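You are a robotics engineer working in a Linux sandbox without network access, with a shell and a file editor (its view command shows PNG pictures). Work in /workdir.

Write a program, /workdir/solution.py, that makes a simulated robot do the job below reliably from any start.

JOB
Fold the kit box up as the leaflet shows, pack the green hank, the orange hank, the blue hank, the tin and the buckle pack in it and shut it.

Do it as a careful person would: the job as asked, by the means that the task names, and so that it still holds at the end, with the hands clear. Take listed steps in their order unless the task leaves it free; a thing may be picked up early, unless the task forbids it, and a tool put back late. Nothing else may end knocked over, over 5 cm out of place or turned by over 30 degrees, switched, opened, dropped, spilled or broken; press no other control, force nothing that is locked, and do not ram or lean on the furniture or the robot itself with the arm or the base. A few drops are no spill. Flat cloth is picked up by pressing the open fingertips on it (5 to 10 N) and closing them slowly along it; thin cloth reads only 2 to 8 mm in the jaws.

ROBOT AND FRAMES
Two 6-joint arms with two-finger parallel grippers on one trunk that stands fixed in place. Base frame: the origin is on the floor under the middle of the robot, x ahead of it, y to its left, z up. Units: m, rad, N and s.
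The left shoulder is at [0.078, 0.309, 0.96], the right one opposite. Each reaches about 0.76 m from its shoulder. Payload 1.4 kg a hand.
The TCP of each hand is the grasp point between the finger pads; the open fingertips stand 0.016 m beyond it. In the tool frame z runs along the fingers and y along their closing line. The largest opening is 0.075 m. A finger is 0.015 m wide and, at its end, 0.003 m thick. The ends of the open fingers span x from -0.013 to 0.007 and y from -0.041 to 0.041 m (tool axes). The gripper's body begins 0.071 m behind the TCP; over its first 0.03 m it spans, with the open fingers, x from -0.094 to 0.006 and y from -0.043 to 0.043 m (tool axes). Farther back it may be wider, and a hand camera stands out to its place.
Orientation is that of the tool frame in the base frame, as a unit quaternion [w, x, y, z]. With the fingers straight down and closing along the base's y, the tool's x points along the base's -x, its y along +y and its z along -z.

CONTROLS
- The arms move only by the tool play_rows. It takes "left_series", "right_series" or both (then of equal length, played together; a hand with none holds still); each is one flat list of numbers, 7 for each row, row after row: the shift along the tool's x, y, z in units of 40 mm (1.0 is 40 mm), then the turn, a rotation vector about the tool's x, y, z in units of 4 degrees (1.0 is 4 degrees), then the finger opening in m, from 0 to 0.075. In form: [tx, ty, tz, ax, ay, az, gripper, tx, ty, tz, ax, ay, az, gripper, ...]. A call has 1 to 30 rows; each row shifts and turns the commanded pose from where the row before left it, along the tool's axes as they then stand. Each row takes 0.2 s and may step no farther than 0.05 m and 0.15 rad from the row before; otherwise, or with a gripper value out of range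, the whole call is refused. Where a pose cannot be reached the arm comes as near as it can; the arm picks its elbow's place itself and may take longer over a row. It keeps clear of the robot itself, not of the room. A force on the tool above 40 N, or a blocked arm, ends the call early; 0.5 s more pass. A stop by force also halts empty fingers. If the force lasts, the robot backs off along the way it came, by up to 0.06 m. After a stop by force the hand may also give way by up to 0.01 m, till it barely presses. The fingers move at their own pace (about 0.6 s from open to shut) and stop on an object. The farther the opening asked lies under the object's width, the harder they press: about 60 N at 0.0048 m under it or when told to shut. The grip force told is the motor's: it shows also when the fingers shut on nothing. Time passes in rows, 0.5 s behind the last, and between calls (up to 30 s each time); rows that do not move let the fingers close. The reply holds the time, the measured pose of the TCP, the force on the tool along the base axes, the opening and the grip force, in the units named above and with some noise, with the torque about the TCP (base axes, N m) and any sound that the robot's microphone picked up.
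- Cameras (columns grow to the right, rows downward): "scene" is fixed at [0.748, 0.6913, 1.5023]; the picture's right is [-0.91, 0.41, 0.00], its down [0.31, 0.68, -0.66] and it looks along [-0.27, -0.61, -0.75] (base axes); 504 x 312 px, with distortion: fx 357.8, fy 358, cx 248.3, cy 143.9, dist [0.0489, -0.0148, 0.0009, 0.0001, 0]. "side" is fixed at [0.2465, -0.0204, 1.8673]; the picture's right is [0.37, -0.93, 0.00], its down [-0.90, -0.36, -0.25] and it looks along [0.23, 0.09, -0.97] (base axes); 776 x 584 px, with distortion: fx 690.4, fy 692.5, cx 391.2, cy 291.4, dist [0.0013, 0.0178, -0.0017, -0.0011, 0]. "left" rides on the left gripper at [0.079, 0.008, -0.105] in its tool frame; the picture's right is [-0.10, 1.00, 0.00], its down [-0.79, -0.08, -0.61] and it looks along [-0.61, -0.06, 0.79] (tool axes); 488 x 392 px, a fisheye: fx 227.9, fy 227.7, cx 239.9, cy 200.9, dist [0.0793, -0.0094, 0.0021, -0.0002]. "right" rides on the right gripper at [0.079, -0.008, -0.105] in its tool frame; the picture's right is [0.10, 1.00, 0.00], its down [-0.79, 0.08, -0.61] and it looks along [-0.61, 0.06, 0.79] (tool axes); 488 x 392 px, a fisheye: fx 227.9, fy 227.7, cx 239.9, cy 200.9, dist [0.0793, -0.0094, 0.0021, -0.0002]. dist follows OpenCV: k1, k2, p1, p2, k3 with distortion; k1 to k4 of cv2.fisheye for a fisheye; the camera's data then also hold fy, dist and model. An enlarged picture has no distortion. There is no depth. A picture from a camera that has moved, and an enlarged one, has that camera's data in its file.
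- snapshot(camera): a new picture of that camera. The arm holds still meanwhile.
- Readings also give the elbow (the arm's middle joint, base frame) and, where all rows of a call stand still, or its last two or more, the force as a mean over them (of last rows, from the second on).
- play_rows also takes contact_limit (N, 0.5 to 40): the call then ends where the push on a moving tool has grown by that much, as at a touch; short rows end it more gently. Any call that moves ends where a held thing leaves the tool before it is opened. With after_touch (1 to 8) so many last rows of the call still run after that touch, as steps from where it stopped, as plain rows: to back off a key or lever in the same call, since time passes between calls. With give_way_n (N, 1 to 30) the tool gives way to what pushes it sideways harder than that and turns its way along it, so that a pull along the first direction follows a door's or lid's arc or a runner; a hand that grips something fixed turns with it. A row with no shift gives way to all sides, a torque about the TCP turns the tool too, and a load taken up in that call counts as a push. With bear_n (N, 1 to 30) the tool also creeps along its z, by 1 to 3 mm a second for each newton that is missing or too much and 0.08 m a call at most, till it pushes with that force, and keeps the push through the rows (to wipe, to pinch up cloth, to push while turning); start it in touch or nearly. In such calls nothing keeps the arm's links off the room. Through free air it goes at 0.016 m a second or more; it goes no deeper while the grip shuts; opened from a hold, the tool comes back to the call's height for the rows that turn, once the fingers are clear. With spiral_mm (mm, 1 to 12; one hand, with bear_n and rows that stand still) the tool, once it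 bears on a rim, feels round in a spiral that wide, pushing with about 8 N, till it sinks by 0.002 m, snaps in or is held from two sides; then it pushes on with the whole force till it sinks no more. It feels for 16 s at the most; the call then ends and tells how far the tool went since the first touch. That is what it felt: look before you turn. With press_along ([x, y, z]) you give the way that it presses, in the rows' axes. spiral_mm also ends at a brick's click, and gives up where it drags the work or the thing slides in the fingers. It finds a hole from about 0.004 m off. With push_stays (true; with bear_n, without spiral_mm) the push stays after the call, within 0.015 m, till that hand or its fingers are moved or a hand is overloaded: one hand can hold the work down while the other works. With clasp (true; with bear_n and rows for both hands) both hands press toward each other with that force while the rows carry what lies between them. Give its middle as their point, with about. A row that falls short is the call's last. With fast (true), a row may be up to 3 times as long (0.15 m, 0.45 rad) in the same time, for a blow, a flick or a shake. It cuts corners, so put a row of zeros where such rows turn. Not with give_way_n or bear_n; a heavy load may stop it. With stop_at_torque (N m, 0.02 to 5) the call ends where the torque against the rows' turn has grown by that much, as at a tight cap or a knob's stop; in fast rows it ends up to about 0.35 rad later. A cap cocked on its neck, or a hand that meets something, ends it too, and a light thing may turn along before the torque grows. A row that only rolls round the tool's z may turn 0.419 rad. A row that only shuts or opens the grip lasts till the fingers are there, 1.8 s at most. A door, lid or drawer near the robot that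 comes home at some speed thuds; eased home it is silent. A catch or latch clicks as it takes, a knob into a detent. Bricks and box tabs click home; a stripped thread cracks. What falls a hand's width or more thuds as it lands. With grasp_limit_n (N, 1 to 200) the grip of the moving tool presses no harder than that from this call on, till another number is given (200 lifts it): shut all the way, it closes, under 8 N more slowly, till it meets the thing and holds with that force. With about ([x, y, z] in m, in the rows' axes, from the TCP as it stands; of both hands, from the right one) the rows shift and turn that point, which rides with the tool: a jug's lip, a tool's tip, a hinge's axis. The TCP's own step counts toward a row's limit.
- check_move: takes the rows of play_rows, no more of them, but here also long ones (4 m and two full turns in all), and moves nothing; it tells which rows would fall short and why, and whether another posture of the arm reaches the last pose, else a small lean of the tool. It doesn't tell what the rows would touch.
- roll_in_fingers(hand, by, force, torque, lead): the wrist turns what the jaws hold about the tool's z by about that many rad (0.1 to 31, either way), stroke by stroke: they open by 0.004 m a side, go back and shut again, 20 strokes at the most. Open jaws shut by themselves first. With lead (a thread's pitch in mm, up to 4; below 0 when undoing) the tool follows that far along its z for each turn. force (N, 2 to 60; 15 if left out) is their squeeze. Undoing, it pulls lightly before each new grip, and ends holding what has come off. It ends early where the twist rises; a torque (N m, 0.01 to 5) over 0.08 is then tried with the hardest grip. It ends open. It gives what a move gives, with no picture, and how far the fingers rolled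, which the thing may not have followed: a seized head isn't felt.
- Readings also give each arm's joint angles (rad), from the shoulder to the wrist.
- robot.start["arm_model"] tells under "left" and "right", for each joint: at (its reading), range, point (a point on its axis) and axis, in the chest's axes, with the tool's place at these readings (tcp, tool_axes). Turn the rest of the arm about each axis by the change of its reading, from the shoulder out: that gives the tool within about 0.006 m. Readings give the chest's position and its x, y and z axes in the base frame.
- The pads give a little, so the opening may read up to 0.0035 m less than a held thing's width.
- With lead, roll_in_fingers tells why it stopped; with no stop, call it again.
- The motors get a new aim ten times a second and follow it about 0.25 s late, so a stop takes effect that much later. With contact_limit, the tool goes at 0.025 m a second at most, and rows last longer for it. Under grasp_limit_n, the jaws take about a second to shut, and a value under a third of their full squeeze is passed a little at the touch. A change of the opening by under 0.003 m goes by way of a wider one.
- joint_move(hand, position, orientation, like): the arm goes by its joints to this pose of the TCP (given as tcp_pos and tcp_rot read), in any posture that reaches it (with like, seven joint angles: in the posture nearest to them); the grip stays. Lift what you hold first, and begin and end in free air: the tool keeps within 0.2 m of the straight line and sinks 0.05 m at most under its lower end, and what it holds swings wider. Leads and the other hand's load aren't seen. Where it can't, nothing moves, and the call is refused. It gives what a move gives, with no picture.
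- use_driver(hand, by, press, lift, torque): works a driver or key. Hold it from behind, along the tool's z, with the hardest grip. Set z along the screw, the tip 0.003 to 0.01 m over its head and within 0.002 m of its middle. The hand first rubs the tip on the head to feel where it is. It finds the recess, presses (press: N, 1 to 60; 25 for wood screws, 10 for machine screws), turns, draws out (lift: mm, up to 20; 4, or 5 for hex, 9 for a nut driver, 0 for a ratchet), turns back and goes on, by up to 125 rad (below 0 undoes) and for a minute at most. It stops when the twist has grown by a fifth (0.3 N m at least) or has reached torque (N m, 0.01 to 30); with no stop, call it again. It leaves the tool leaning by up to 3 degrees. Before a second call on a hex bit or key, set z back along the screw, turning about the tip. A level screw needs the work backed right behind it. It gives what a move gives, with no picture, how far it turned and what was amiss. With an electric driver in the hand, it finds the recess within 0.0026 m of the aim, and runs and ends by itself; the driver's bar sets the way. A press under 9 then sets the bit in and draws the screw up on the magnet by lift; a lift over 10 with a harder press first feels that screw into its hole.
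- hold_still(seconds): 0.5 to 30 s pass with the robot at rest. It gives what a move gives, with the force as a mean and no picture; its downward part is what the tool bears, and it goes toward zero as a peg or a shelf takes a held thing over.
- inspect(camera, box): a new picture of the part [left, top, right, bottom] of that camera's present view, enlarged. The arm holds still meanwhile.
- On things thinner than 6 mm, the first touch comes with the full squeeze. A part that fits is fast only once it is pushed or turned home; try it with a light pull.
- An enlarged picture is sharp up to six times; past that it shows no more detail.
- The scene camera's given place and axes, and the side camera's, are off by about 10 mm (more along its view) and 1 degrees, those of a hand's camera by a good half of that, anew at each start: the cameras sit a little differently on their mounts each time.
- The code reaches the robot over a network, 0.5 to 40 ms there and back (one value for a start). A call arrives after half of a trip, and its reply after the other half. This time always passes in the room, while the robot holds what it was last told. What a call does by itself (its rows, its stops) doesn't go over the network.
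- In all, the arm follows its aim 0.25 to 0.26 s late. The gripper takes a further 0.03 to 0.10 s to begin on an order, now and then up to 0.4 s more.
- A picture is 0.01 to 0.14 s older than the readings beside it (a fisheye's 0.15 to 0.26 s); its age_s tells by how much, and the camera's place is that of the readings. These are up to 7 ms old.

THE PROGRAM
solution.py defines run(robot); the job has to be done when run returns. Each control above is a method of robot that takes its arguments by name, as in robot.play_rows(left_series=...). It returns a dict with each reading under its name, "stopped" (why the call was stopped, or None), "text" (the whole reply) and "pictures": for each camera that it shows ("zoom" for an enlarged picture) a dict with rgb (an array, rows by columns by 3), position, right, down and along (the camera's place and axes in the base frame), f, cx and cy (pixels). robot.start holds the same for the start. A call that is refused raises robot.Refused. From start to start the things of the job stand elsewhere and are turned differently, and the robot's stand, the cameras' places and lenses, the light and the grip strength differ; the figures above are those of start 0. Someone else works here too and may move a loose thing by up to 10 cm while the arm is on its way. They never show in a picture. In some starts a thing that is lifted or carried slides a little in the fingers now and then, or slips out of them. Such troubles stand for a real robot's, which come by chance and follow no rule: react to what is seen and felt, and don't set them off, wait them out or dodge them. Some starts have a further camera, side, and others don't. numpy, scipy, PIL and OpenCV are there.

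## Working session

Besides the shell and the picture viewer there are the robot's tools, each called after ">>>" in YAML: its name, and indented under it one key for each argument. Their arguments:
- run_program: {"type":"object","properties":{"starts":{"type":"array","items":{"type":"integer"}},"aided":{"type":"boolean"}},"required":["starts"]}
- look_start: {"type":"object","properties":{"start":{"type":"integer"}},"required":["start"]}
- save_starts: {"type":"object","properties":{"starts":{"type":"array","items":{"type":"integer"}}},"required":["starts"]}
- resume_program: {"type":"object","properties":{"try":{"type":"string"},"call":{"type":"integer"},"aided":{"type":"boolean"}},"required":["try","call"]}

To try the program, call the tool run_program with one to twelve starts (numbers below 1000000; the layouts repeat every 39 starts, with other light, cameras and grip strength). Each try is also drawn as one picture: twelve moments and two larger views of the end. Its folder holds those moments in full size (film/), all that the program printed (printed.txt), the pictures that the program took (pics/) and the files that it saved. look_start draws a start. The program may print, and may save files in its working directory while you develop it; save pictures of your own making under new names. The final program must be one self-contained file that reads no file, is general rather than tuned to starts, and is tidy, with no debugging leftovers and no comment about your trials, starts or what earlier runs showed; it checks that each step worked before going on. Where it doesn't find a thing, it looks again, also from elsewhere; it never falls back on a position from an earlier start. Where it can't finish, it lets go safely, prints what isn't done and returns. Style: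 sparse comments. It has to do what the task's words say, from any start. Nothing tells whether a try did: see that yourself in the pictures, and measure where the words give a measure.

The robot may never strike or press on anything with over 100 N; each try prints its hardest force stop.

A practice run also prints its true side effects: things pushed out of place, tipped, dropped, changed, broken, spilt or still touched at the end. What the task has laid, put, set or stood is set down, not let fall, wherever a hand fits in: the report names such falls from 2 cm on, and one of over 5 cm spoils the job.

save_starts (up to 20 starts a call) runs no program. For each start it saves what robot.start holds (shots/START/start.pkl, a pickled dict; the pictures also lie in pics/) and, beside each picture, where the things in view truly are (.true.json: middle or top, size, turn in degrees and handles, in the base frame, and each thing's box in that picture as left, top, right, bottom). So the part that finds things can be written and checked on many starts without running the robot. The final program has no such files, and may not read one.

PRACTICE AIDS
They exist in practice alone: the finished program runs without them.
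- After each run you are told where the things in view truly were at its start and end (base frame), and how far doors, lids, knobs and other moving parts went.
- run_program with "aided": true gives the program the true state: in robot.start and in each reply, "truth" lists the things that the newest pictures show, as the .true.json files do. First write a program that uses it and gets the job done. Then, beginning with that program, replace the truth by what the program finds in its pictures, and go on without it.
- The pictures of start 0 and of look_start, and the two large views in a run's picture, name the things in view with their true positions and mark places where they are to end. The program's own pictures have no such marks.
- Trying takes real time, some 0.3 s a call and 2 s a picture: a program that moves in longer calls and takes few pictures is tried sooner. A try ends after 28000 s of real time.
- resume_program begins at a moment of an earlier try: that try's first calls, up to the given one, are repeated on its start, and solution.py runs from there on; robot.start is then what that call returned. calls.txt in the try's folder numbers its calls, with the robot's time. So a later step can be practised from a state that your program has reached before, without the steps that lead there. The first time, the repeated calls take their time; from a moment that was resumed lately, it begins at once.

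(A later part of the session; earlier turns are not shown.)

```bash
cd /workdir; sed -n 305,552p src/f_fold.py
```

```text
            if min(norm(self.at(*spot, 3) - tip) for spot in spots) < 0.025:
                beside = np.array([[self.aim[holder]], [self.sent(holder)]])
                for plan, _ in self.ranked([p for p in plans if p.hand != holder and p.cost < 1], blocks, beside):
                    self.go({plan.hand: self.adopt(plan).keys()[0]})
                    self.check(plan.hand)
                    self.vet(plan.hand, plan.keys())
                    return plan
            self.let_go(holder)
        plan, hold = self.pair(plans, blocks, spots, what)
        self.go({hold.hand: raised(hold.keys()[0], 0.07), plan.hand: plan.keys()[0]})
        self.check(hold.hand)
        self.vet(plan.hand, plan.keys())
        pressed = hold.keys()[0]
        self.move(hold.hand, [*landing(pressed), pressed], 0.15)
        self.world.loosen(0.002, 0.5)
        self.check(plan.hand)
        return plan

    def overfold_keys(self, name, goal, along, R, straighten, extra=0):
        """The shut fingers push a half raised wall over, and follow it as it springs back."""
        crease, out, height = crease_frame(self.world, name, along)
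        start, righting = self.angle(name), straighten * np.cross(EZ, R[:, 2])

        def key(angle, gap=0.0, radial=0.0, tangential=0.0):
            a, tool = rad(angle), expm(righting * np.clip((angle - 70) / 60, 0, 1)) @ R
            up, on = out * np.cos(a) + EZ * np.sin(a), EZ * np.cos(a) - out * np.sin(a)
            lap = min(0.017, height * np.sin(rad(min(start, 90))) - 0.003)
            beside = height * up + tool[:, 2] * lap + out * (0.008 + gap)
            over = (height - lap + 0.002) * up - on * (0.004 + gap)
            share = np.clip((angle - 80) / 40, 0, 1)
            point = crease + EZ * CARD / 2 + beside * (1 - share) + over * share
            return fingertip(point, tool, 0.0, on * tangential - up * radial)

        first = key(start, 0.012)
        keys = [key(a, 0, np.interp(a, (15, 45, 90, 130, 160), (9, 5, 0, 0, 1)) + extra / 5,
                    np.interp(a, (15, 45, 120, 160), (2, 4, 5.5, 10)) + extra)
                for a in np.interp(range(8), (0, 3, 7), (start, max(start, 80), goal))]
        back = np.linspace(goal, max(0.56 * goal - 3, start) - 18, 4)
        last = key(back[3], 0.006)
        return [raised(first, 0.04), first, *keys, key(back[1]), key(back[2]), last, raised(last, 0.05)]

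    def wall_angle(self, hand, name):
        """A wall's angle, as told by the fingertips that press on it; 0 if they are off it."""
        crease, out, height = crease_frame(self.world, name, 0)
        tip = self.tip(hand) - crease - EZ * CARD / 2
        return deg(np.arctan2(tip[2], tip @ out)) * (np.hypot(tip[2], tip @ out) < height + 0.005)

    def overfold(self, name, goal, hold, firmly=False):
        """Gives the angle that was felt; firmly, the push grows until the goal is felt."""
        s, start, out = np.sign(PANELS[name].pivot[0]), self.angle(name), crease_frame(self.world, name, 0)[1]
        spots = [(-20 * s, 45), (-20 * s, -45), (-55 * s, 0), (0, 115)] if name in SIDES else \
            [(-20 * s, 160), (-55 * s, 200), (-20 * s, 250), (40, 160), (-40, 160)]
        plans = [Plan(lean / 25 + 0.2 * abs(along) + (1 - straighten) * 4, hand,
                      partial(self.overfold_keys, name, goal, along, R, straighten * (R[:, 2] @ out > -0.2)))
                 for hand in HANDS for lean, R in STANCES for along in (0, -1, 1) for straighten in (1, 0.5)]
        plan = self.assisted(plans, self.blocks(*riders(name)), spots, f"the {name}")
        hand, keys, felt = plan.hand, plan.keys(), 0
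        log("overfold", name, goal, hand, round(plan.cost, 2), plan.keys.args[2], plan.keys.args[3][:, 2], plan.keys.args[4])
        with self.touching(hand):
            self.move(hand, keys[1:-4], 0.08, rest=1 if firmly else hold)
            if firmly:
                for extra in np.arange(1.5, 14, 1.5):
                    self.trace("push %.0f" % self.wall_angle(hand, name), hand)
                    harder = plan.keys(extra)[-5]
                    if not 0 < self.wall_angle(hand, name) < goal - 2 or self.strains(hand, harder):
                        break
                    self.move(hand, [harder], rest=1)
                self.wait(hold / 5)
            felt = self.wall_angle(hand, name)
            self.trace("over %.0f" % felt, None)
            self.move(hand, keys[-4:], 0.1, rest=2)
        self.world.expect(name, max(0.58 * (felt or goal) - 3, start), 15 if not felt else 8 if felt > 1.2 * start else 3)
        for ear in riders(name)[1:] if firmly else ():
            self.world.expect(ear, -22, 15)
        self.look(hand)
        if not felt:
            self.measure(hand, name, 0, 115)
        self.trace("after", hand)
        return felt

    def strains(self, hand, key):
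        """Whether the push of this key would bend the wrist more than the robot allows."""
        q = self.aim[hand]
        return abs(q + self.bending(hand, q, key.push) - self.q[hand])[3:].max() > rad(17)

    def let_go(self, hand):
        here = Key(*self.world.tool(hand, self.aim[hand]))
        self.move(hand, [here, raised(here, 0.07)], 0.2, rest=2)

    def twist_keys(self, name, flip, outward, sideways):
        """One finger backs the side from within, next to the crease, while the other bends the ear in."""
        (R, t), angles, panel = self.world.frame(), self.world.angles(), PANELS[name]
        s, end = np.sign(panel.outline[0])
        tilt = R @ turn(EX, -end * outward) @ turn(EY, sideways) @ R.T

        def key(ear, gap):
            places = fold({panel.parent: min(angles[panel.parent], 83), name: ear}, R, t)
            (E, a), (F, b) = places[panel.parent], places[name]
            backing, bending = E @ mm([s * 143, end * 70, 3 + gap]) + a, F @ mm([s * 143, end * 121, -gap]) + b
            tool = axes(-tilt[:, 2], flip * (bending - backing))
            width = min(OPEN, abs(tool[:, 1] @ (bending - backing)))
            return fingertip((backing + bending) / 2, tool, width, offset=tool @ [-0.003, 0, -0.011])

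        first, last = key(angles[name], 17 + abs(sideways) / 7), key(30, 15)
        return [backed(first, 0.045), first, *(key(ear, 8) for ear in (20, 45, 70)), last, backed(last, 0.04)]

    def sweep_keys(self, name, flip, outward, sideways):
        """The inner finger sweeps an ear round; then the pair pinches it against the side."""
        (R, t), angles, panel = self.world.frame(), self.world.angles(), PANELS[name]
        s, end = np.sign(panel.outline[0])

        def key(ear, side, radius, width, share, force=0):
            E, shift = fold({panel.parent: side, name: ear}, R, t)[name]
            tool = R @ turn(EX, -end * outward * share) @ turn(EY, sideways) @ axes(-EZ, flip * s * EX)
            body = 8 * abs(np.sin(rad(ear))) + 7 * max(0, np.cos(rad(ear)))
            radius += 8 * max(0, np.cos(rad(ear))) * (flip * s * end > 0)
            point = E @ mm([s * 122, end * (78.3 + radius), -body]) + shift
            return fingertip(point, tool, width / 1000, E[:, 2] * force, -flip * tool[:, 1] * width / 2000)

        stand = np.clip(angles[panel.parent], 86, 95)
        sweep = [(50, stand + 4, 47, 62, 0.9, 2), (75, stand + 2, 47, 73, 0.7, 2.5), (100, 88, 46, 73, 0.45, 2),
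                 (125, 86, 44, 59, 0.2, 1), (150, 86, 42, 36, 0), (178, 88, 42, 0, 0)]
        keys = [key(min(angles[name], 60) - 25, angles[panel.parent], 47, 44, 1), *(key(*row) for row in sweep)]
        keys += [key(140, 89, 38, 29, 0), key(105, 89, 36, 40, 0), key(78, 88, 36, 44, 0)]
        return [raised(keys[0], 0.055), *keys, raised(keys[-1], 0.055)]

    def at_ear(self, name, keys, fussy):
        sign = 1 if "front" in name else -1
        spots = [(0, y) for y in ((165, 110, 60) if sign > 0 else (-110, -60) if self.angle("front wall") < 15 else (-22, 10))]
        plans = [Plan(abs(sideways) / 20 + fussy * (sideways / 20) ** 2 + abs(outward - 8 * fussy) / 40, hand,
                      partial(keys, name, flip, outward, sideways))
                 for hand in HANDS for flip in (1, -1) for outward in (0, 18, 35)
                 for sideways in (0, -10, 10, -20, 20, -28, 28)]
        plan, before = self.assisted(plans, self.blocks(name, PANELS[name].parent), spots, f"the {name}"), self.angle(name)
        self.measure(plan.hand, name, -90, 116)
        log(name, plan.hand, plan.keys.args[1:])
        if abs(self.angle(name) - before) > 20:
            raise Moved(f"the {name} stands otherwise")
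        return plan.hand, plan.keys()

    def ear_left(self, hand, name, expected):
        side = PANELS[name].parent
        self.world.expect(name, expected, 10)
        self.world.unsettle(side, 4)
        self.measure(hand, name, -90, 116)
        self.trace("ear left", hand)

    def twist_ear(self, name):
        hand, keys = self.at_ear(name, self.twist_keys, 0)
        with self.touching(hand):
            self.move(hand, keys[1:5], 0.1, 0.7, rest=2, grasp_limit_n=15)
            self.trace("twist", hand)
            self.move(hand, keys[5:], 0.15, 0.7, rest=2)
        self.ear_left(hand, name, 34)

    def sweep_ear(self, name):
        (hand, keys), pinched = self.at_ear(name, self.sweep_keys, 1.5), False
        with self.touching(hand):
            self.move(hand, keys[1:-4], 0.1, rest=22, grasp_limit_n=15)
            pinched = 0.004 < self.opening(hand) < 0.025
            self.trace("ear", hand)
            self.move(hand, keys[-4:], 0.12, rest=2)
        self.ear_left(hand, name, 97 if pinched else 50)

    def chain(self, x, front, top, inner, reach, depth=0):
        """A point on the inner wall (mm), with the front wall's three creases at these angles."""
        E, t = fold({"front wall": front, "wall top": top, "inner wall": inner}, *self.world.frame())["inner wall"]
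        return E @ mm([x, -141.4 - reach, depth]) + t

    def across(self, point, slope, flip, lean, width, finger=0, force=(0, 0)):
        """A key for a hand that points toward the lid and down by slope; finger 1 is the one nearer to the lid."""
        R, a = self.world.frame()[0], rad(slope)
        closing = R @ [0, np.sin(a), np.cos(a)]
        tool = turn(closing, lean) @ axes(R @ [0, np.cos(a), -np.sin(a)], closing * flip)
        return fingertip(point, tool, width / 1000, R @ [0, *force], closing * finger * width / 2000)

    def lift_keys(self, x, flip, lean, slope):
        """The hand pinches the inner wall and draws the front wall up by it."""
        def key(front, total, width, force=0):
            return self.across(self.chain(x, front, (total - front) / 4, (total - front) * 0.75, 30, 1.5),
                               total, flip, lean, width, 0, force * np.array([np.sin(rad(front)), np.cos(rad(front))]))

        first, last = key(0, slope, 56), key(42, 72, 50)
        keys = [key(front, slope + (95 - slope) * min(1, front / 50), 0, min(3, front / 10)) for front in range(0, 91, 15)]
        return [backed(first, 0.06), first, *keys, key(60, 85, 0), key(42, 72, 0), last, backed(last, 0.05)]

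    def front_plans(self, keys, slopes, places):
        return [Plan(abs(lean) / 30 + j / 3 + i / 2, hand, partial(keys, x * flip, flip, lean, slope))
                for hand in HANDS for flip in (1, -1) for lean in (0, -15, 15, -28, 28) for j, x in enumerate(places)
                for i, slope in enumerate(slopes)]

    def lift_front(self):
        spots = [(x, y) for y in (15, 30) for x in (0, -45, 45)]
        plans = self.front_plans(self.lift_keys, (52, 60), (0, -25, 25))
        plan = self.assisted(plans, self.blocks(*FRONT), spots, "the front wall")
        hand, keys = plan.hand, plan.keys()
        log("lift", hand, plan.keys.args)
        with self.touching(hand):
            self.move(hand, keys[1:3], 0.08, rest=4, grasp_limit_n=40)
            self.trace("pinched", None)
            self.move(hand, keys[3:9], 0.07, rest=5)
            self.trace("lift", None)
            self.move(hand, [*keys[9:-1], *keys[-2:]], 0.1, rest=2)
        for name, angle, spread in zip(FRONT, (42, 5, 22), (12, 3, 12)):
            self.world.expect(name, angle, spread)
        self.look(hand)
        self.trace("lifted", hand)

    def heel_key(self, x, flip, width, force=0, height=57):
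        """The fingers straddle the front wall, and the hand's heel bears on its top."""
        B, R = self.world.frame()[0], self.across(np.zeros(3), 90, flip, 25 * flip, 0).R
        heel = R @ HEEL
        return fingertip(self.at(x + 1000 * heel @ B[:, 0], -78, height), R, width / 1000, -EZ * force, heel)

    def seat_keys(self, x, flip, *_):
        above = self.heel_key(x, flip, 34, height=62)
        return [raised(above, 0.05), above, self.heel_key(x, flip, 0, 28)]

    def roll_keys(self, x, flip, lean, slope, rebend=False, extra=0):
        """One finger rolls the inner wall over the ears while the other keeps the front wall upright.

        With rebend, the front wall leads: that moves the bend from the first crease of its top to the second.
        """
        first, bent = self.angle("front wall"), self.bent()

        def key(front, bend, slope, span, force=(0, 0), gap=0):
            point = self.chain(x, front, bend / 5, bend * 0.8, 33, -2 - gap)
            return self.across(point, slope, flip, lean, span / np.sin(rad(slope)), 1, force)

        def behind(front, reach, width, force, gap=0):
            E, t = fold({"front wall": front}, *self.world.frame())["front wall"]
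            return self.across(E @ mm([x, -81.5 - reach, -gap]) + t, slope, flip, lean, width, -1, (force, 0))

        if rebend:
            keys = [behind(first, 42, 64, 0, 14), behind(62, 42, 64, 2), behind(78, 38, 60, 5), behind(90, 34, 52, 8)]
        else:
            keys = [key(first, bent, slope, 36, gap=18), key(60, min(bent + 20, 85), slope, 44, (2, 0)),
                    key(82, np.clip(bent + 30, 68, 90), slope, 46, (3, -2)), key(87, 88, slope, 46, (3.5, -3.5))]
        keys += [key(90, 94, 60, 37, (5, -7)), key(90, 130, 68, 33, (6, -10 - extra)), key(90, 155, 78, 23, (6, -10))]
        pinch = self.across(self.at(x, -78, 24), 88, flip, lean, 0, 0, (0, -3))
        return [backed(keys[0], 0.04), *keys, pinch, *self.seat_keys(x, flip)]

    def press_tabs(self, hand, x, flip):
        """Presses the pinched wall down till its tabs enter; as the fingers open, the whole push drives them home."""
        heel = partial(self.heel_key, x, flip)
        q = self.solve(hand, heel(0))
        force = min(28, MOST_GAP / norm(self.arms[hand].jacobian(q)[2][:3] @ self.bending(hand, q, heel(0, 1).push)))
        for grip in (13, 18, 10, 25):
```

```bash
cd /workdir; cat src/g_job.py
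```

```text
# Views of the table for the left hand, mirrored for the right: place, turn inward, pitch and roll.
SURVEY = [((0.33, 0.32, 0.98), 0, 0, 0), ((0.41, 0.28, 1.0), 10, 38, 0), ((0.38, 0.2, 0.98), 40, 8, 0)]
SECOND_SURVEY = [((0.27, 0.3, 0.93), -20, 0, 0), ((0.44, 0.3, 0.96), -15, 22, 0), ((0.36, 0.16, 1.0), 10, 20, 0)]
CLOSE_VIEWS = [((0.46, 0.17, 0.86), 0, 28, 17), ((0.42, 0.16, 0.84), 75, 6, -17)]
# Where the things go in the box (mm), their length along its y.
SLOTS = {"tin": [(56, -30)], "buckle pack": [(55, 32)]}
LEAST_HELD = 0.012
TIN_LAST = sorted(THINGS, key=lambda name: name == "tin")
HANK_SLOTS = [(-64, 4), (-26, 4), (12, 4)]


def lump(name, place, floor=0.0):
    return turn(EZ, place.yaw), np.r_[place.xy, TABLE + floor + THINGS[name][2] / 2], THINGS[name] / 2


class Job(Folder):
    def __init__(self, robot):
        super().__init__(robot)
        self.leaflet, self.home, self.barred, self.tight = [], None, [], False
        self.things, self.packed, self.stocked = {}, {}, False

    def tour(self, stations, shift=np.zeros(3)):
        """Pictures from both hands at these stations."""
        views = []
        for place, yaw, pitch, roll in stations:
            goals = {h: Key(np.array(place) * [1, s, 1] + shift,
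                            turn(EZ, -s * yaw) @ expm(rad([s * roll, -pitch, 0])) @ DOWN, OPEN)
                     for h, s in zip(HANDS, (1, -1))}
            with suppress(Trouble):
                self.go(goals)
            views += [self.view(h) for h in HANDS]
        return views

    def cameras(self, views):
        return [self.world.camera(view)[0] for view in views]

    def locate_box(self, views, yaws):
        """Finds the box anywhere on the table; tells whether the pictures bear it out."""
        world, results = self.world, []
        places = find_card(self.cameras(views), world.angles(), yaws)
        turned = [place for place in places if abs(wrap(rad(place.yaw - places[0].yaw))) > 2]
        start = world.x, world.P
        for place in places[:1] + turned[:1]:
            world.x, world.P = start[0].copy(), start[1].copy()
            world.put([*place.xy, rad(place.yaw)], 0.02, 4)
            results.append((np.mean([world.fit(view) for view in views]), world.x, world.P))
        matched, *state = max(results, key=lambda result: result[0])
        world.x, world.P = state if matched > 0.55 else start
        self.seen(views[-1], matched)
        return matched > 0.55

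    def survey(self):
        views = []
        for stations in (SURVEY, SECOND_SURVEY):
            new = self.tour(stations)
            for view in new:
                self.world.see_fingertips(view)
            views += new
            if self.locate_box(views, range(0, 360, 4)):
                break
        else:
            raise Trouble("the box was not found")
        cameras = self.cameras(views)
        self.table = find_table(cameras, self.world.places())
        foot = find_leaflet(cameras, self.table, self.world.places())
        self.leaflet = [board(foot)] if foot.score > 0.25 else []
        (_, right), (_, left) = self.table
        self.furniture = self.leaflet + [(np.eye(3), np.array([0.5, y, 0]), np.array([1, 0.5, height])) for y, height in
                                         ((right - 0.5, 2), (left + 0.51, TABLE + 0.15), (left + 0.58, TABLE + 0.3))]
        if not all([self.spot(name, cameras) for name in TIN_LAST]):
            cameras += self.cameras(self.tour(SECOND_SURVEY))
            for name in TIN_LAST:
                self.spot(name, cameras)
        self.home = self.best_place()
        log("table", self.table.ravel(), "leaflet", foot.xy, foot.yaw, "home", self.home, [(n[:4], round(float(p.score), 2), *p.xy.round(3).tolist()) for n, p in self.things.items()])

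    def floor(self, xy):
        """The height of the card, if any, that a thing at this place lies on."""
        places = {name: place for name, place in self.world.places().items() if name in ("base", "back wall", "lid")}
        return max(0, 1 - cast(places, np.r_[xy, TABLE + 1], np.r_[xy, TABLE][None])[1][0])

    def spot(self, name, cameras, near=None, floors=(0,)):
        """Looks for a thing near a place or all over the table, and notes where it lies."""
        bounds = self.table + [(0, 0.02), (0, -0.02)] if near is None else near[:2] + np.array([[-0.15], [0.15]])
        others = [block for other_name, block in self.loose.items() if other_name != name]
        places = [(find_thing(cameras, name, bounds, self.leaflet, others, floor), floor) for floor in floors]
        place = max((place._replace(score=place.score - 10 * max(0, abs(self.floor(place.xy) - floor) - 0.01))
                     for place, floor in places), key=lambda place: place.score)
        log("spot", name, round(float(place.score), 2), place.xy, place.yaw)
        expected = near is not None and norm(place.xy - near[:2]) < 0.015
        if place.score < (0.7 if name == "tin" else 0.45) - 0.12 * expected:
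            return False
        if name in self.things:
            place = place._replace(yaw=place.yaw + 180 * round((self.things[name].yaw - place.yaw) / 180))
        self.things[name], self.loose[name] = place, lump(name, place, self.floor(place.xy))
        return True

    def best_place(self):
        """Where the box is best worked on: in reach of both arms, on the table and clear of the rest."""
        now = self.world.place()
        straight = np.pi * round(now[2] / np.pi)
        outline = np.vstack([RINGS[name] @ R.T + t for name, (R, t) in fold(self.world.angles()).items()])
        inset, margin = (0.08, 0.012) if self.tight else (0.112, 0.03)

        def gap(blocks, places):
            return gaps(blocks, np.array([outline @ expm(EZ * yaw).T + (x, y, TABLE) for x, y, yaw in places]), 0)

        def awkward(place):
            miss = (place - [0.41, -0.04 * np.cos(straight), straight]) / [0.03, 0.05, rad(10)]
            tried = sum((abs(place - barred) < (0.014, 0.05, rad(8))).all() for barred in self.barred)
            inward = max(0, self.table[0, 0] + inset - place[0]) / 0.002
            return miss @ miss + inward + max(0, place[0] - 0.415) / 0.008 + 5 * tried

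        best = np.inf, now
        grid = itertools.product(np.arange(0.33, 0.465, 0.005), np.arange(-0.12, 0.125, 0.02), rad(np.arange(-12, 13, 3)))
        for place in sorted(np.array(list(grid)) + [0, 0, straight], key=awkward):
            if awkward(place) > best[0]:
                break
            cost = awkward(place) + max(0, margin - gap(self.leaflet, [place])[0]) / 0.001
            if cost < best[0]:
                near = gap(self.loose.values(), np.linspace(now, place, 6)[1:])
                cost += max(0, 0.005 - near.min()) / 0.006 + max(0, 0.035 - near[-1]) / 0.025
                best = min(best, (cost, place), key=lambda entry: entry[0])
        return best[1]

    def handles(self):
        """The ways to pinch a standing wall, each with its cost."""
        def side(name, y, flip, lean):
            (R, t), s = self.world.places()[name], np.sign(PANELS[name].pivot[0])
            tool = self.world.frame()[0] @ turn(EX, lean) @ axes(-EZ, flip * EX)
            return fingertip(R @ mm([s * 133, y, 1.5]) + t, tool, 0.04)

        def inner(x, flip, lean, slope):
            return self.lift_keys(x, flip, lean, slope)[1]._replace(width=np.interp(slope, (52, 64), (0.06, OPEN)))

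        found = [(abs(y) / 100 + abs(lean) / 40, partial(side, name, y, flip, lean))
                 for name in SIDES if self.angle(name) > 65
                 for y in (0, -35, 35) for flip in (1, -1) for lean in (0, -20, 20)]
        if self.angle("front wall") < 15 and self.bent() > 22:
            found += [(0.5 + abs(x) / 100 + abs(lean) / 40 + slope / 100, partial(inner, x, flip, lean, slope))
                      for x in (0, -45, 45) for flip in (1, -1) for lean in (0, -15, 15, -28, 28) for slope in (52, 64)]
        return found

    def slide_keys(self, handle, goal):
        (R, t), grip, keys = self.world.frame(), handle(), []
        for place in np.linspace(self.world.place(), goal, 4):
            B, b = self.world.frame(place)
            keys.append(Key(B @ R.T @ (grip.p - t) + b, B @ R.T @ grip.R, 0.0))
        last = keys[-1]._replace(width=grip.width)
        return [backed(grip, 0.055), grip, *keys, last, backed(last, 0.055)]

    def slide(self):
        """Pinches a standing wall and slides the box by it to its working place."""
        now = self.world.place()
        plans = [Plan(cost + 4 * (1 - share), hand, partial(self.slide_keys, handle, now + share * (self.home - now)))
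                 for cost, handle in self.handles() for hand in HANDS for share in (1, 0.5)]
        plan = self.choose(plans, self.obstacles(), "a wall to move the box by")
        hand = plan.hand
        log("slide", hand, plan.cost, plan.keys.args[0].args, plan.keys.args[1])
        self.go({hand: plan.keys()[0], other(hand): self.parked(other(hand))})
        self.check(hand)
        keys, (R, t) = plan.keys(), self.world.frame()
        with self.touching(hand):
            self.move(hand, keys[1:3], 0.08, rest=4, grasp_limit_n=40)
            if self.opening(hand) > 0.001:
                p, A = self.pose(hand)
                self.move(hand, keys[3:6], 0.08, 0.3, rest=1)
                self.settle(hand, 0.004)
                self.trace("slid", hand)
                q, B = self.pose(hand)
                spin = logm(B @ A.T)[2]
                self.world.put([*(q + expm(EZ * spin) @ (t - p))[:2], self.world.place()[2] + spin], 0.008, 3)
                self.move(hand, [keys[6], *keys[6:]], 0.1, rest=2)
            else:
                self.shunned += self.chosen
                self.move(hand, [keys[1], keys[1], keys[0]], 0.1, rest=2)
        for name in (*FRONT[1:], *SIDES):
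            self.world.unsettle(name, 4 if self.angle(name) > 3 else 0)
        self.look(hand)
        self.trace("placed", hand)

    def off_place(self):
        """How far the box is from its working place; 1 is near enough."""
        return (abs(self.world.place() - self.home) / (0.009, 0.025, rad(4))).max()

    def centre(self, slack):
        if self.off_place() > slack * (1 + 2 * (self.angle("lid") > 20)) and self.handles():
            self.lift_hands()
            for _ in range(3):
                self.slide()
                if self.off_place() <= 1:
                    break

    def lift_hands(self):
        for hand in HANDS:
            if self.push[hand].any():
                self.let_go(hand)

    def leave(self):
        self.free_hands()
        with suppress(Trouble):
            self.go({hand: self.parked(hand) for hand in HANDS})

    def recover(self):
        """Frees both hands and finds the box anew."""
        self.free_hands()
        self.laden.clear()
        for name, angle in self.world.angles().items():
            self.world.unsettle(name, 8 if angle > 5 else 2)
        yaws = deg(self.world.place()[2]) + np.arange(-60, 61, 4)
        if not any(self.locate_box(self.tour(stations), yaws) for stations in (SURVEY[::2], SECOND_SURVEY)):
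            raise Lost("the box was not found again")

    def achieve(self, what, done, act, tries, slack=2.5):
        """Repeats a step until the box shows that it is done."""
        self.shunned, self.barred = [], []
        for _ in range(tries):
            if done():
                return
            before, self.chosen = np.array(list(self.world.angles().values())), []
            try:
                self.centre(slack)
                act()
            except Moved:
                continue
            except Barred as why:
                log("TROUBLE", what, why)
                self.shunned += self.chosen * 2
            except OutOfReach as why:
                log("TROUBLE", what, why)
                if self.off_place() <= 1:
                    self.tight = not self.tight
                    self.barred.append(self.world.place())
                self.home, slack = self.best_place(), 1
            except Trouble as why:
                log("TROUBLE", what, why)
                self.recover()
            if (list(self.world.angles().values()) - before).max() < 8:
                self.shunned += self.chosen
        if not done():
            raise Trouble(f"could not {what}")

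    def calibrate(self):
        x, y, yaw = self.world.place()
        for view in self.tour(CLOSE_VIEWS, np.array([min(0, x - 0.41), y + 0.07 * np.cos(yaw), 0])):
            self.world.see_fingertips(view)
            self.seen(view, self.world.fit(view))

    def raise_wall(self, name, enough, goal):
        """Lifts a flat wall until it can be pushed, and folds it so far over that it springs back to its place."""
        folds = []

        def act():
            if self.angle(name) < 20:
                return self.lift_edge(name)
            last = folds[-1] + np.clip((enough + 3 - self.angle(name)) / 0.6, 3, 14) if folds else goal
            felt = self.overfold(name, min(last, goal + 4 if name in SIDES else 176), 25, name in SIDES)
            folds.append(max(felt, goal - 4) if name in SIDES else last)

        self.achieve(f"raise the {name}", lambda: self.angle(name) > enough - 2 * max(0, len(folds) - 1), act, 12, 1.7)
        self.trace("KEEP " + name, None)

    def fold_ear(self, name):
        self.achieve(f"fold the {name} in", lambda: self.angle(name) > 86,
                     lambda: (self.twist_ear if self.angle(name) < 18 else self.sweep_ear)(name), 8)
        self.trace("KEEP " + name, None)

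    def bend_inner_wall(self):
        strokes = []

        def act():
            strokes.append("inner wall" if self.bent() > 6 else "wall top")
            self.lift_edge(strokes[-1])

        self.calibrate()
        self.achieve("bend the inner wall", lambda: self.bent() > 33 - len(strokes), act, 9, np.inf)
        self.trace("KEEP bent", None)

    def raise_sides(self):
        for name in SIDES[::-1 if np.cos(self.home[2]) > 0 else 1]:
            self.raise_wall(name, 85, 151)

    def fold_ears(self):
        for name in EARS:
            self.fold_ear(name)

    def close_front(self):
        nudged, rebend = set(), itertools.cycle((False, True))

        def act():
            # An ear of a side that leans out stands in the way of the inner wall.
            leaning = [name for name in SIDES if self.angle(name) < 85 and name not in nudged]
            if leaning:
                self.overfold(leaning[0], 100, 3)
                nudged.add(leaning[0])
            elif self.angle("front wall") < 24:
                self.lift_front()
                self.trace("KEEP lifted", None)
            else:
                self.roll_front(next(rebend) and self.bent() > 70)
                nudged.clear()

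        self.clicked = False
        self.achieve("close the front wall", lambda: self.clicked and self.angle("front wall") > 80, act, 12)
        self.world.fix((*FRONT, *SIDES, *EARS[:2]), 89.5)
        self.trace("KEEP tray", None)

    def fold_lid(self):
        def act():
            # An ear that has come out again would jam the back wall.
            ear = min(EARS[2:], key=self.angle)
            if self.angle(ear) < 82:
                self.sweep_ear(ear)
            else:
                self.raise_lid()

        for name in WINGS:
            self.raise_wall(name, 89, 168)
        self.raise_wall("flap", 47, 94)
        self.achieve("raise the lid", lambda: self.angle("back wall") + self.angle("lid") > 13, act, 7, 1.7)
        self.world.fix(EARS[2:], 95)
        self.trace("KEEP raised", None)

    def grip_key(self, name, point, yaw, flip, pitch, shift, skew=0, roll=0):
        """The open fingers down to the floor on both sides of a thing that lies at this point."""
        R = turn(EZ, yaw + skew) @ turn(EX, roll) @ turn(EY, pitch) @ axes(-EZ, flip * EY)
        width = min(OPEN, THINGS[name][1] + 0.026 + abs(skew) / 3000)
        return fingertip(point + turn(EZ, yaw) @ [shift, 0, 0.002 + width / 2 * abs(np.sin(rad(roll)))], R, width)

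    def pick_keys(self, name, spin, *style):
        place = self.things[name]
        grip = self.grip_key(name, np.r_[place.xy, TABLE + self.floor(place.xy)], place.yaw + spin, *style)
        return [raised(grip, 0.12), grip, backed(grip, 0.06), raised(grip, 0.06)]

    def put_keys(self, name, slot, spin, *style):
        grip = self.grip_key(name, self.at(*slot, 2), deg(self.world.place()[2]) + spin, *style)
        grip = grip._replace(width=THINGS[name][1] + 0.011)
        return [raised(grip, 0.09), grip]

    def pick_plans(self, name):
        tin, hank = name == "tin", "hank" in name
        for style in itertools.product(range(0, 180, 30) if tin else (0,), (1, -1), (0, -15, 15, -28, 28, -40, 40),
                                       (0, -0.018, 0.018) if hank else (0,), (0,) if tin else (0, -15, 15, -30, 30),
                                       (0, -12, 12, -24, 24)):
            pitch, shift, skew, roll = style[2:]
            cost = abs(pitch) / 30 + abs(shift) / 0.02 + (skew / 20) ** 2 + (roll / 13) ** 2
            yield from (Plan(cost, hand, partial(self.pick_keys, name, *style)) for hand in HANDS)

    def best_put(self, name, hand, flip, pitch, shift):
        """The best way to set down a thing that is held so; the hand may stand a little straighter than it did."""
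        hank, taken = "hank" in name, [slot for other_name, slot in self.packed.items() if other_name != name]
        puts = [Plan(i / 10 + abs(np.cos(rad(spin))) / 2 + abs(turned) / 12 + eased / (8 if hank else 16), hand,
                     partial(self.put_keys, name, slot, spin + turned, flip, pitch - np.sign(pitch) * eased, shift))
                for i, slot in enumerate(SLOTS.get(name, HANK_SLOTS)) if slot not in taken
                for spin in range(90, 450, 180 if hank else 90)
                for turned in ((0, -8, 8) if hank else (0, -20, 20)) for eased in (0, 12, 24)[:3 - hank] if eased <= abs(pitch)]
        return next(self.ranked(puts, self.blocks("base", *SIDES, *EARS)), (None,))[0]

    def pack_plans(self, name):
        """The best way to pick a thing up that lets the same hand set it down in a free slot."""
        places, best, best_put = self.world.places(), (np.inf, None, None), cache(partial(self.best_put, name))
        others = [block for other_name, block in self.loose.items() if other_name != name]
        walls = others + slabs({n: place for n, place in places.items() if n not in ("base", "back wall", "lid")})
        for pick, _ in self.ranked(self.pick_plans(name), [TABLE_TOP, *others, *slabs(places)]):
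            if pick.cost > best[0]:
                break
            grip, put = pick.keys()[1], best_put(pick.hand, *pick.keys.args[2:5])
            fingers = hand_spheres(grip.width)[-FINGERS:]
            crowding = max(0, 0.006 - gaps(walls, (grip.p + fingers[:, :3] @ grip.R.T)[None], fingers[:, 3])[0])
            if put:
                best = min(best, (pick.cost + put.cost + crowding / 0.004, pick, put), key=lambda entry: entry[0])
        if best[1] is None:
            raise OutOfReach(f"no way to reach the {name}")
        return self.adopt(best[1]), best[2]

    def search(self, name):
        views = []
        for stations in (SURVEY, SECOND_SURVEY):
            views += self.tour(stations)
            self.look(views[-1]["hand"], views[-1])
            if self.spot(name, self.cameras(views), None, (0, 0.025, 0.05)):
                return
        self.forget(name)
        raise Trouble(f"the {name} was not found")

    def forget(self, name):
        self.things.pop(name, None)
        self.loose.pop(name, None)

    def in_tray(self, name):
        """Whether a thing lies within the tray's walls."""
        (R, t), (B, middle, half) = self.world.frame(), self.loose[name]
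        reach = half[:2] if name == "tin" else abs((R.T @ B)[:2, :2]) @ half[:2]
        log("in tray", name, (R.T @ (middle - t) * 1000).round(), reach * 1000)
        return (abs((R.T @ (middle - t))[:2] - mm([0, 2])) + reach < mm([106, 82])).all()

    def set_down(self, hand, key):
        held = key._replace(width=0.0)
        self.move(hand, [raised(held, 0.04)], 0.1, rest=1)
        self.settle(hand, 0.003)
        self.move(hand, landing(held, 3), 0.08, rest=2)
        self.trace("down", hand)
        self.move(hand, [key, key, key, raised(key, 0.03), raised(key, 0.11)], 0.1, rest=2)
        self.laden.discard(hand)

    def pick_up(self, name, pick):
        """Looks at a thing from above, grips and lifts it; gives the key of the grip."""
        hand, before = pick.hand, self.things[name]
        goals = {hand: pick.keys()[0], other(hand): self.parked(other(hand))}
        self.go(goals)
        if not self.spot(name, self.cameras([self.view(hand)]), before.xy, {0, round(self.floor(before.xy), 2)}):
            self.search(name)
            self.go(goals)
        if norm(self.things[name].xy - before.xy) > 0.02 or abs(self.things[name].yaw - before.yaw) > 20:
            raise Moved(f"the {name} has moved")
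        _, grip, above, lifted = pick.keys()
        self.move(hand, [above, backed(grip, 0.028)], rest=1)
        self.settle(hand, 0.003)
        self.move(hand, landing(grip, 1.5), 0.08, rest=1)
        self.move(hand, [grip._replace(width=0.0)], rest=6, grasp_limit_n=22)
        for _ in range(5):
            if self.reply[hand + "_grip_force"] < 13:
                self.wait(0.5)
        self.trace("grip", hand)
        if not LEAST_HELD < self.opening(hand) < THINGS[name][1] + 0.01:
            self.move(hand, [grip, grip, grip, above], rest=2)
            raise Moved(f"the {name} was missed")
        self.forget(name)
        self.laden.add(hand)
        self.move(hand, [lifted._replace(width=0.0)], 0.1)
        self.still_held(hand, name)
        return grip

    def still_held(self, hand, name):
        if self.opening(hand) < LEAST_HELD:
            self.laden.discard(hand)
            raise Moved(f"the {name} has slipped out")

    def fetch(self, name):
        """Takes a thing to a free slot, or back to where it lay if that fails."""
        if name not in self.things:
            self.search(name)
        pick, put = self.pack_plans(name)
        hand = pick.hand
        log("pack", name, hand, round(pick.cost, 2), pick.keys.args[1:], round(put.cost, 2), put.keys.args[1:])
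        grip = self.pick_up(name, pick)
        try:
            self.go({hand: put.keys()[0]._replace(width=0.0)}, 1)
            self.check(hand)
        except Trouble:
            if self.opening(hand) > LEAST_HELD:
                self.go({hand: raised(grip, 0.06)._replace(width=0.0)}, 1)
                self.set_down(hand, grip)
            raise
        self.trace("carried", hand)
        self.still_held(hand, name)
        self.set_down(hand, put.keys()[1])
        self.world.loosen(0.004, 1.5)
        self.packed[name] = put.keys.args[1]
        self.trace("KEEP " + name, None)

    def take_stock(self):
        """Looks into the tray; a thing that does not show there is sought on the table before it counts as covered."""
        views, missing = [], set(THINGS)
        for hand in sorted(HANDS, key=lambda hand: norm(self.pose(hand)[0] - self.at(0, 0, 0))):
            self.go({hand: self.overlook(hand, 0, 160), other(hand): self.parked(other(hand))})
            views.append(self.look(hand))
            missing -= {name for name in TIN_LAST if self.spot(name, self.cameras(views), self.at(0, 0, 0), (CARD,))
                        and self.in_tray(name)}
            if not missing:
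                break
        for name in missing:
            with suppress(Trouble):
                self.search(name)
        for name in THINGS:
            if name in missing and name in self.loose and not self.in_tray(name):
                del self.packed[name]
            else:
                self.forget(name)
        self.stocked = len(self.packed) == len(THINGS)

    def pack(self):
        tries = dict.fromkeys(THINGS, -1)

        def act():
            missing = [name for name in THINGS if name not in self.packed]
            if not missing:
                return self.take_stock()
            name = min(missing, key=lambda name: (tries[name] + 1) // 2)
            tries[name] += 1
            self.fetch(name)

        self.lift_hands()
        self.achieve("pack the things", lambda: self.stocked, act, 24, 3)
        self.trace("KEEP packed", None)

    def shut(self):
        self.achieve("shut the lid", lambda: self.angle("back wall") + self.angle("lid") > 171, self.shut_lid, 5, 1.7)


def run(robot):
    job = Job(robot)
    steps = [("find the box", job.survey), ("bend the inner wall", job.bend_inner_wall),
             ("raise the sides", job.raise_sides), ("fold the ears in", job.fold_ears),
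             ("close the front wall", job.close_front), ("fold the wings and the flap", job.fold_lid),
             ("pack the things", job.pack), ("shut the lid", job.shut)]
    for i, (_, step) in enumerate(steps):
        try:
            step()
        except Trouble as why:
            print(f"Not done: {', '.join(what for what, _ in steps[i:])} ({why}).")
            break
    else:
        print("The box is folded, packed and shut.")
    job.leave()
```

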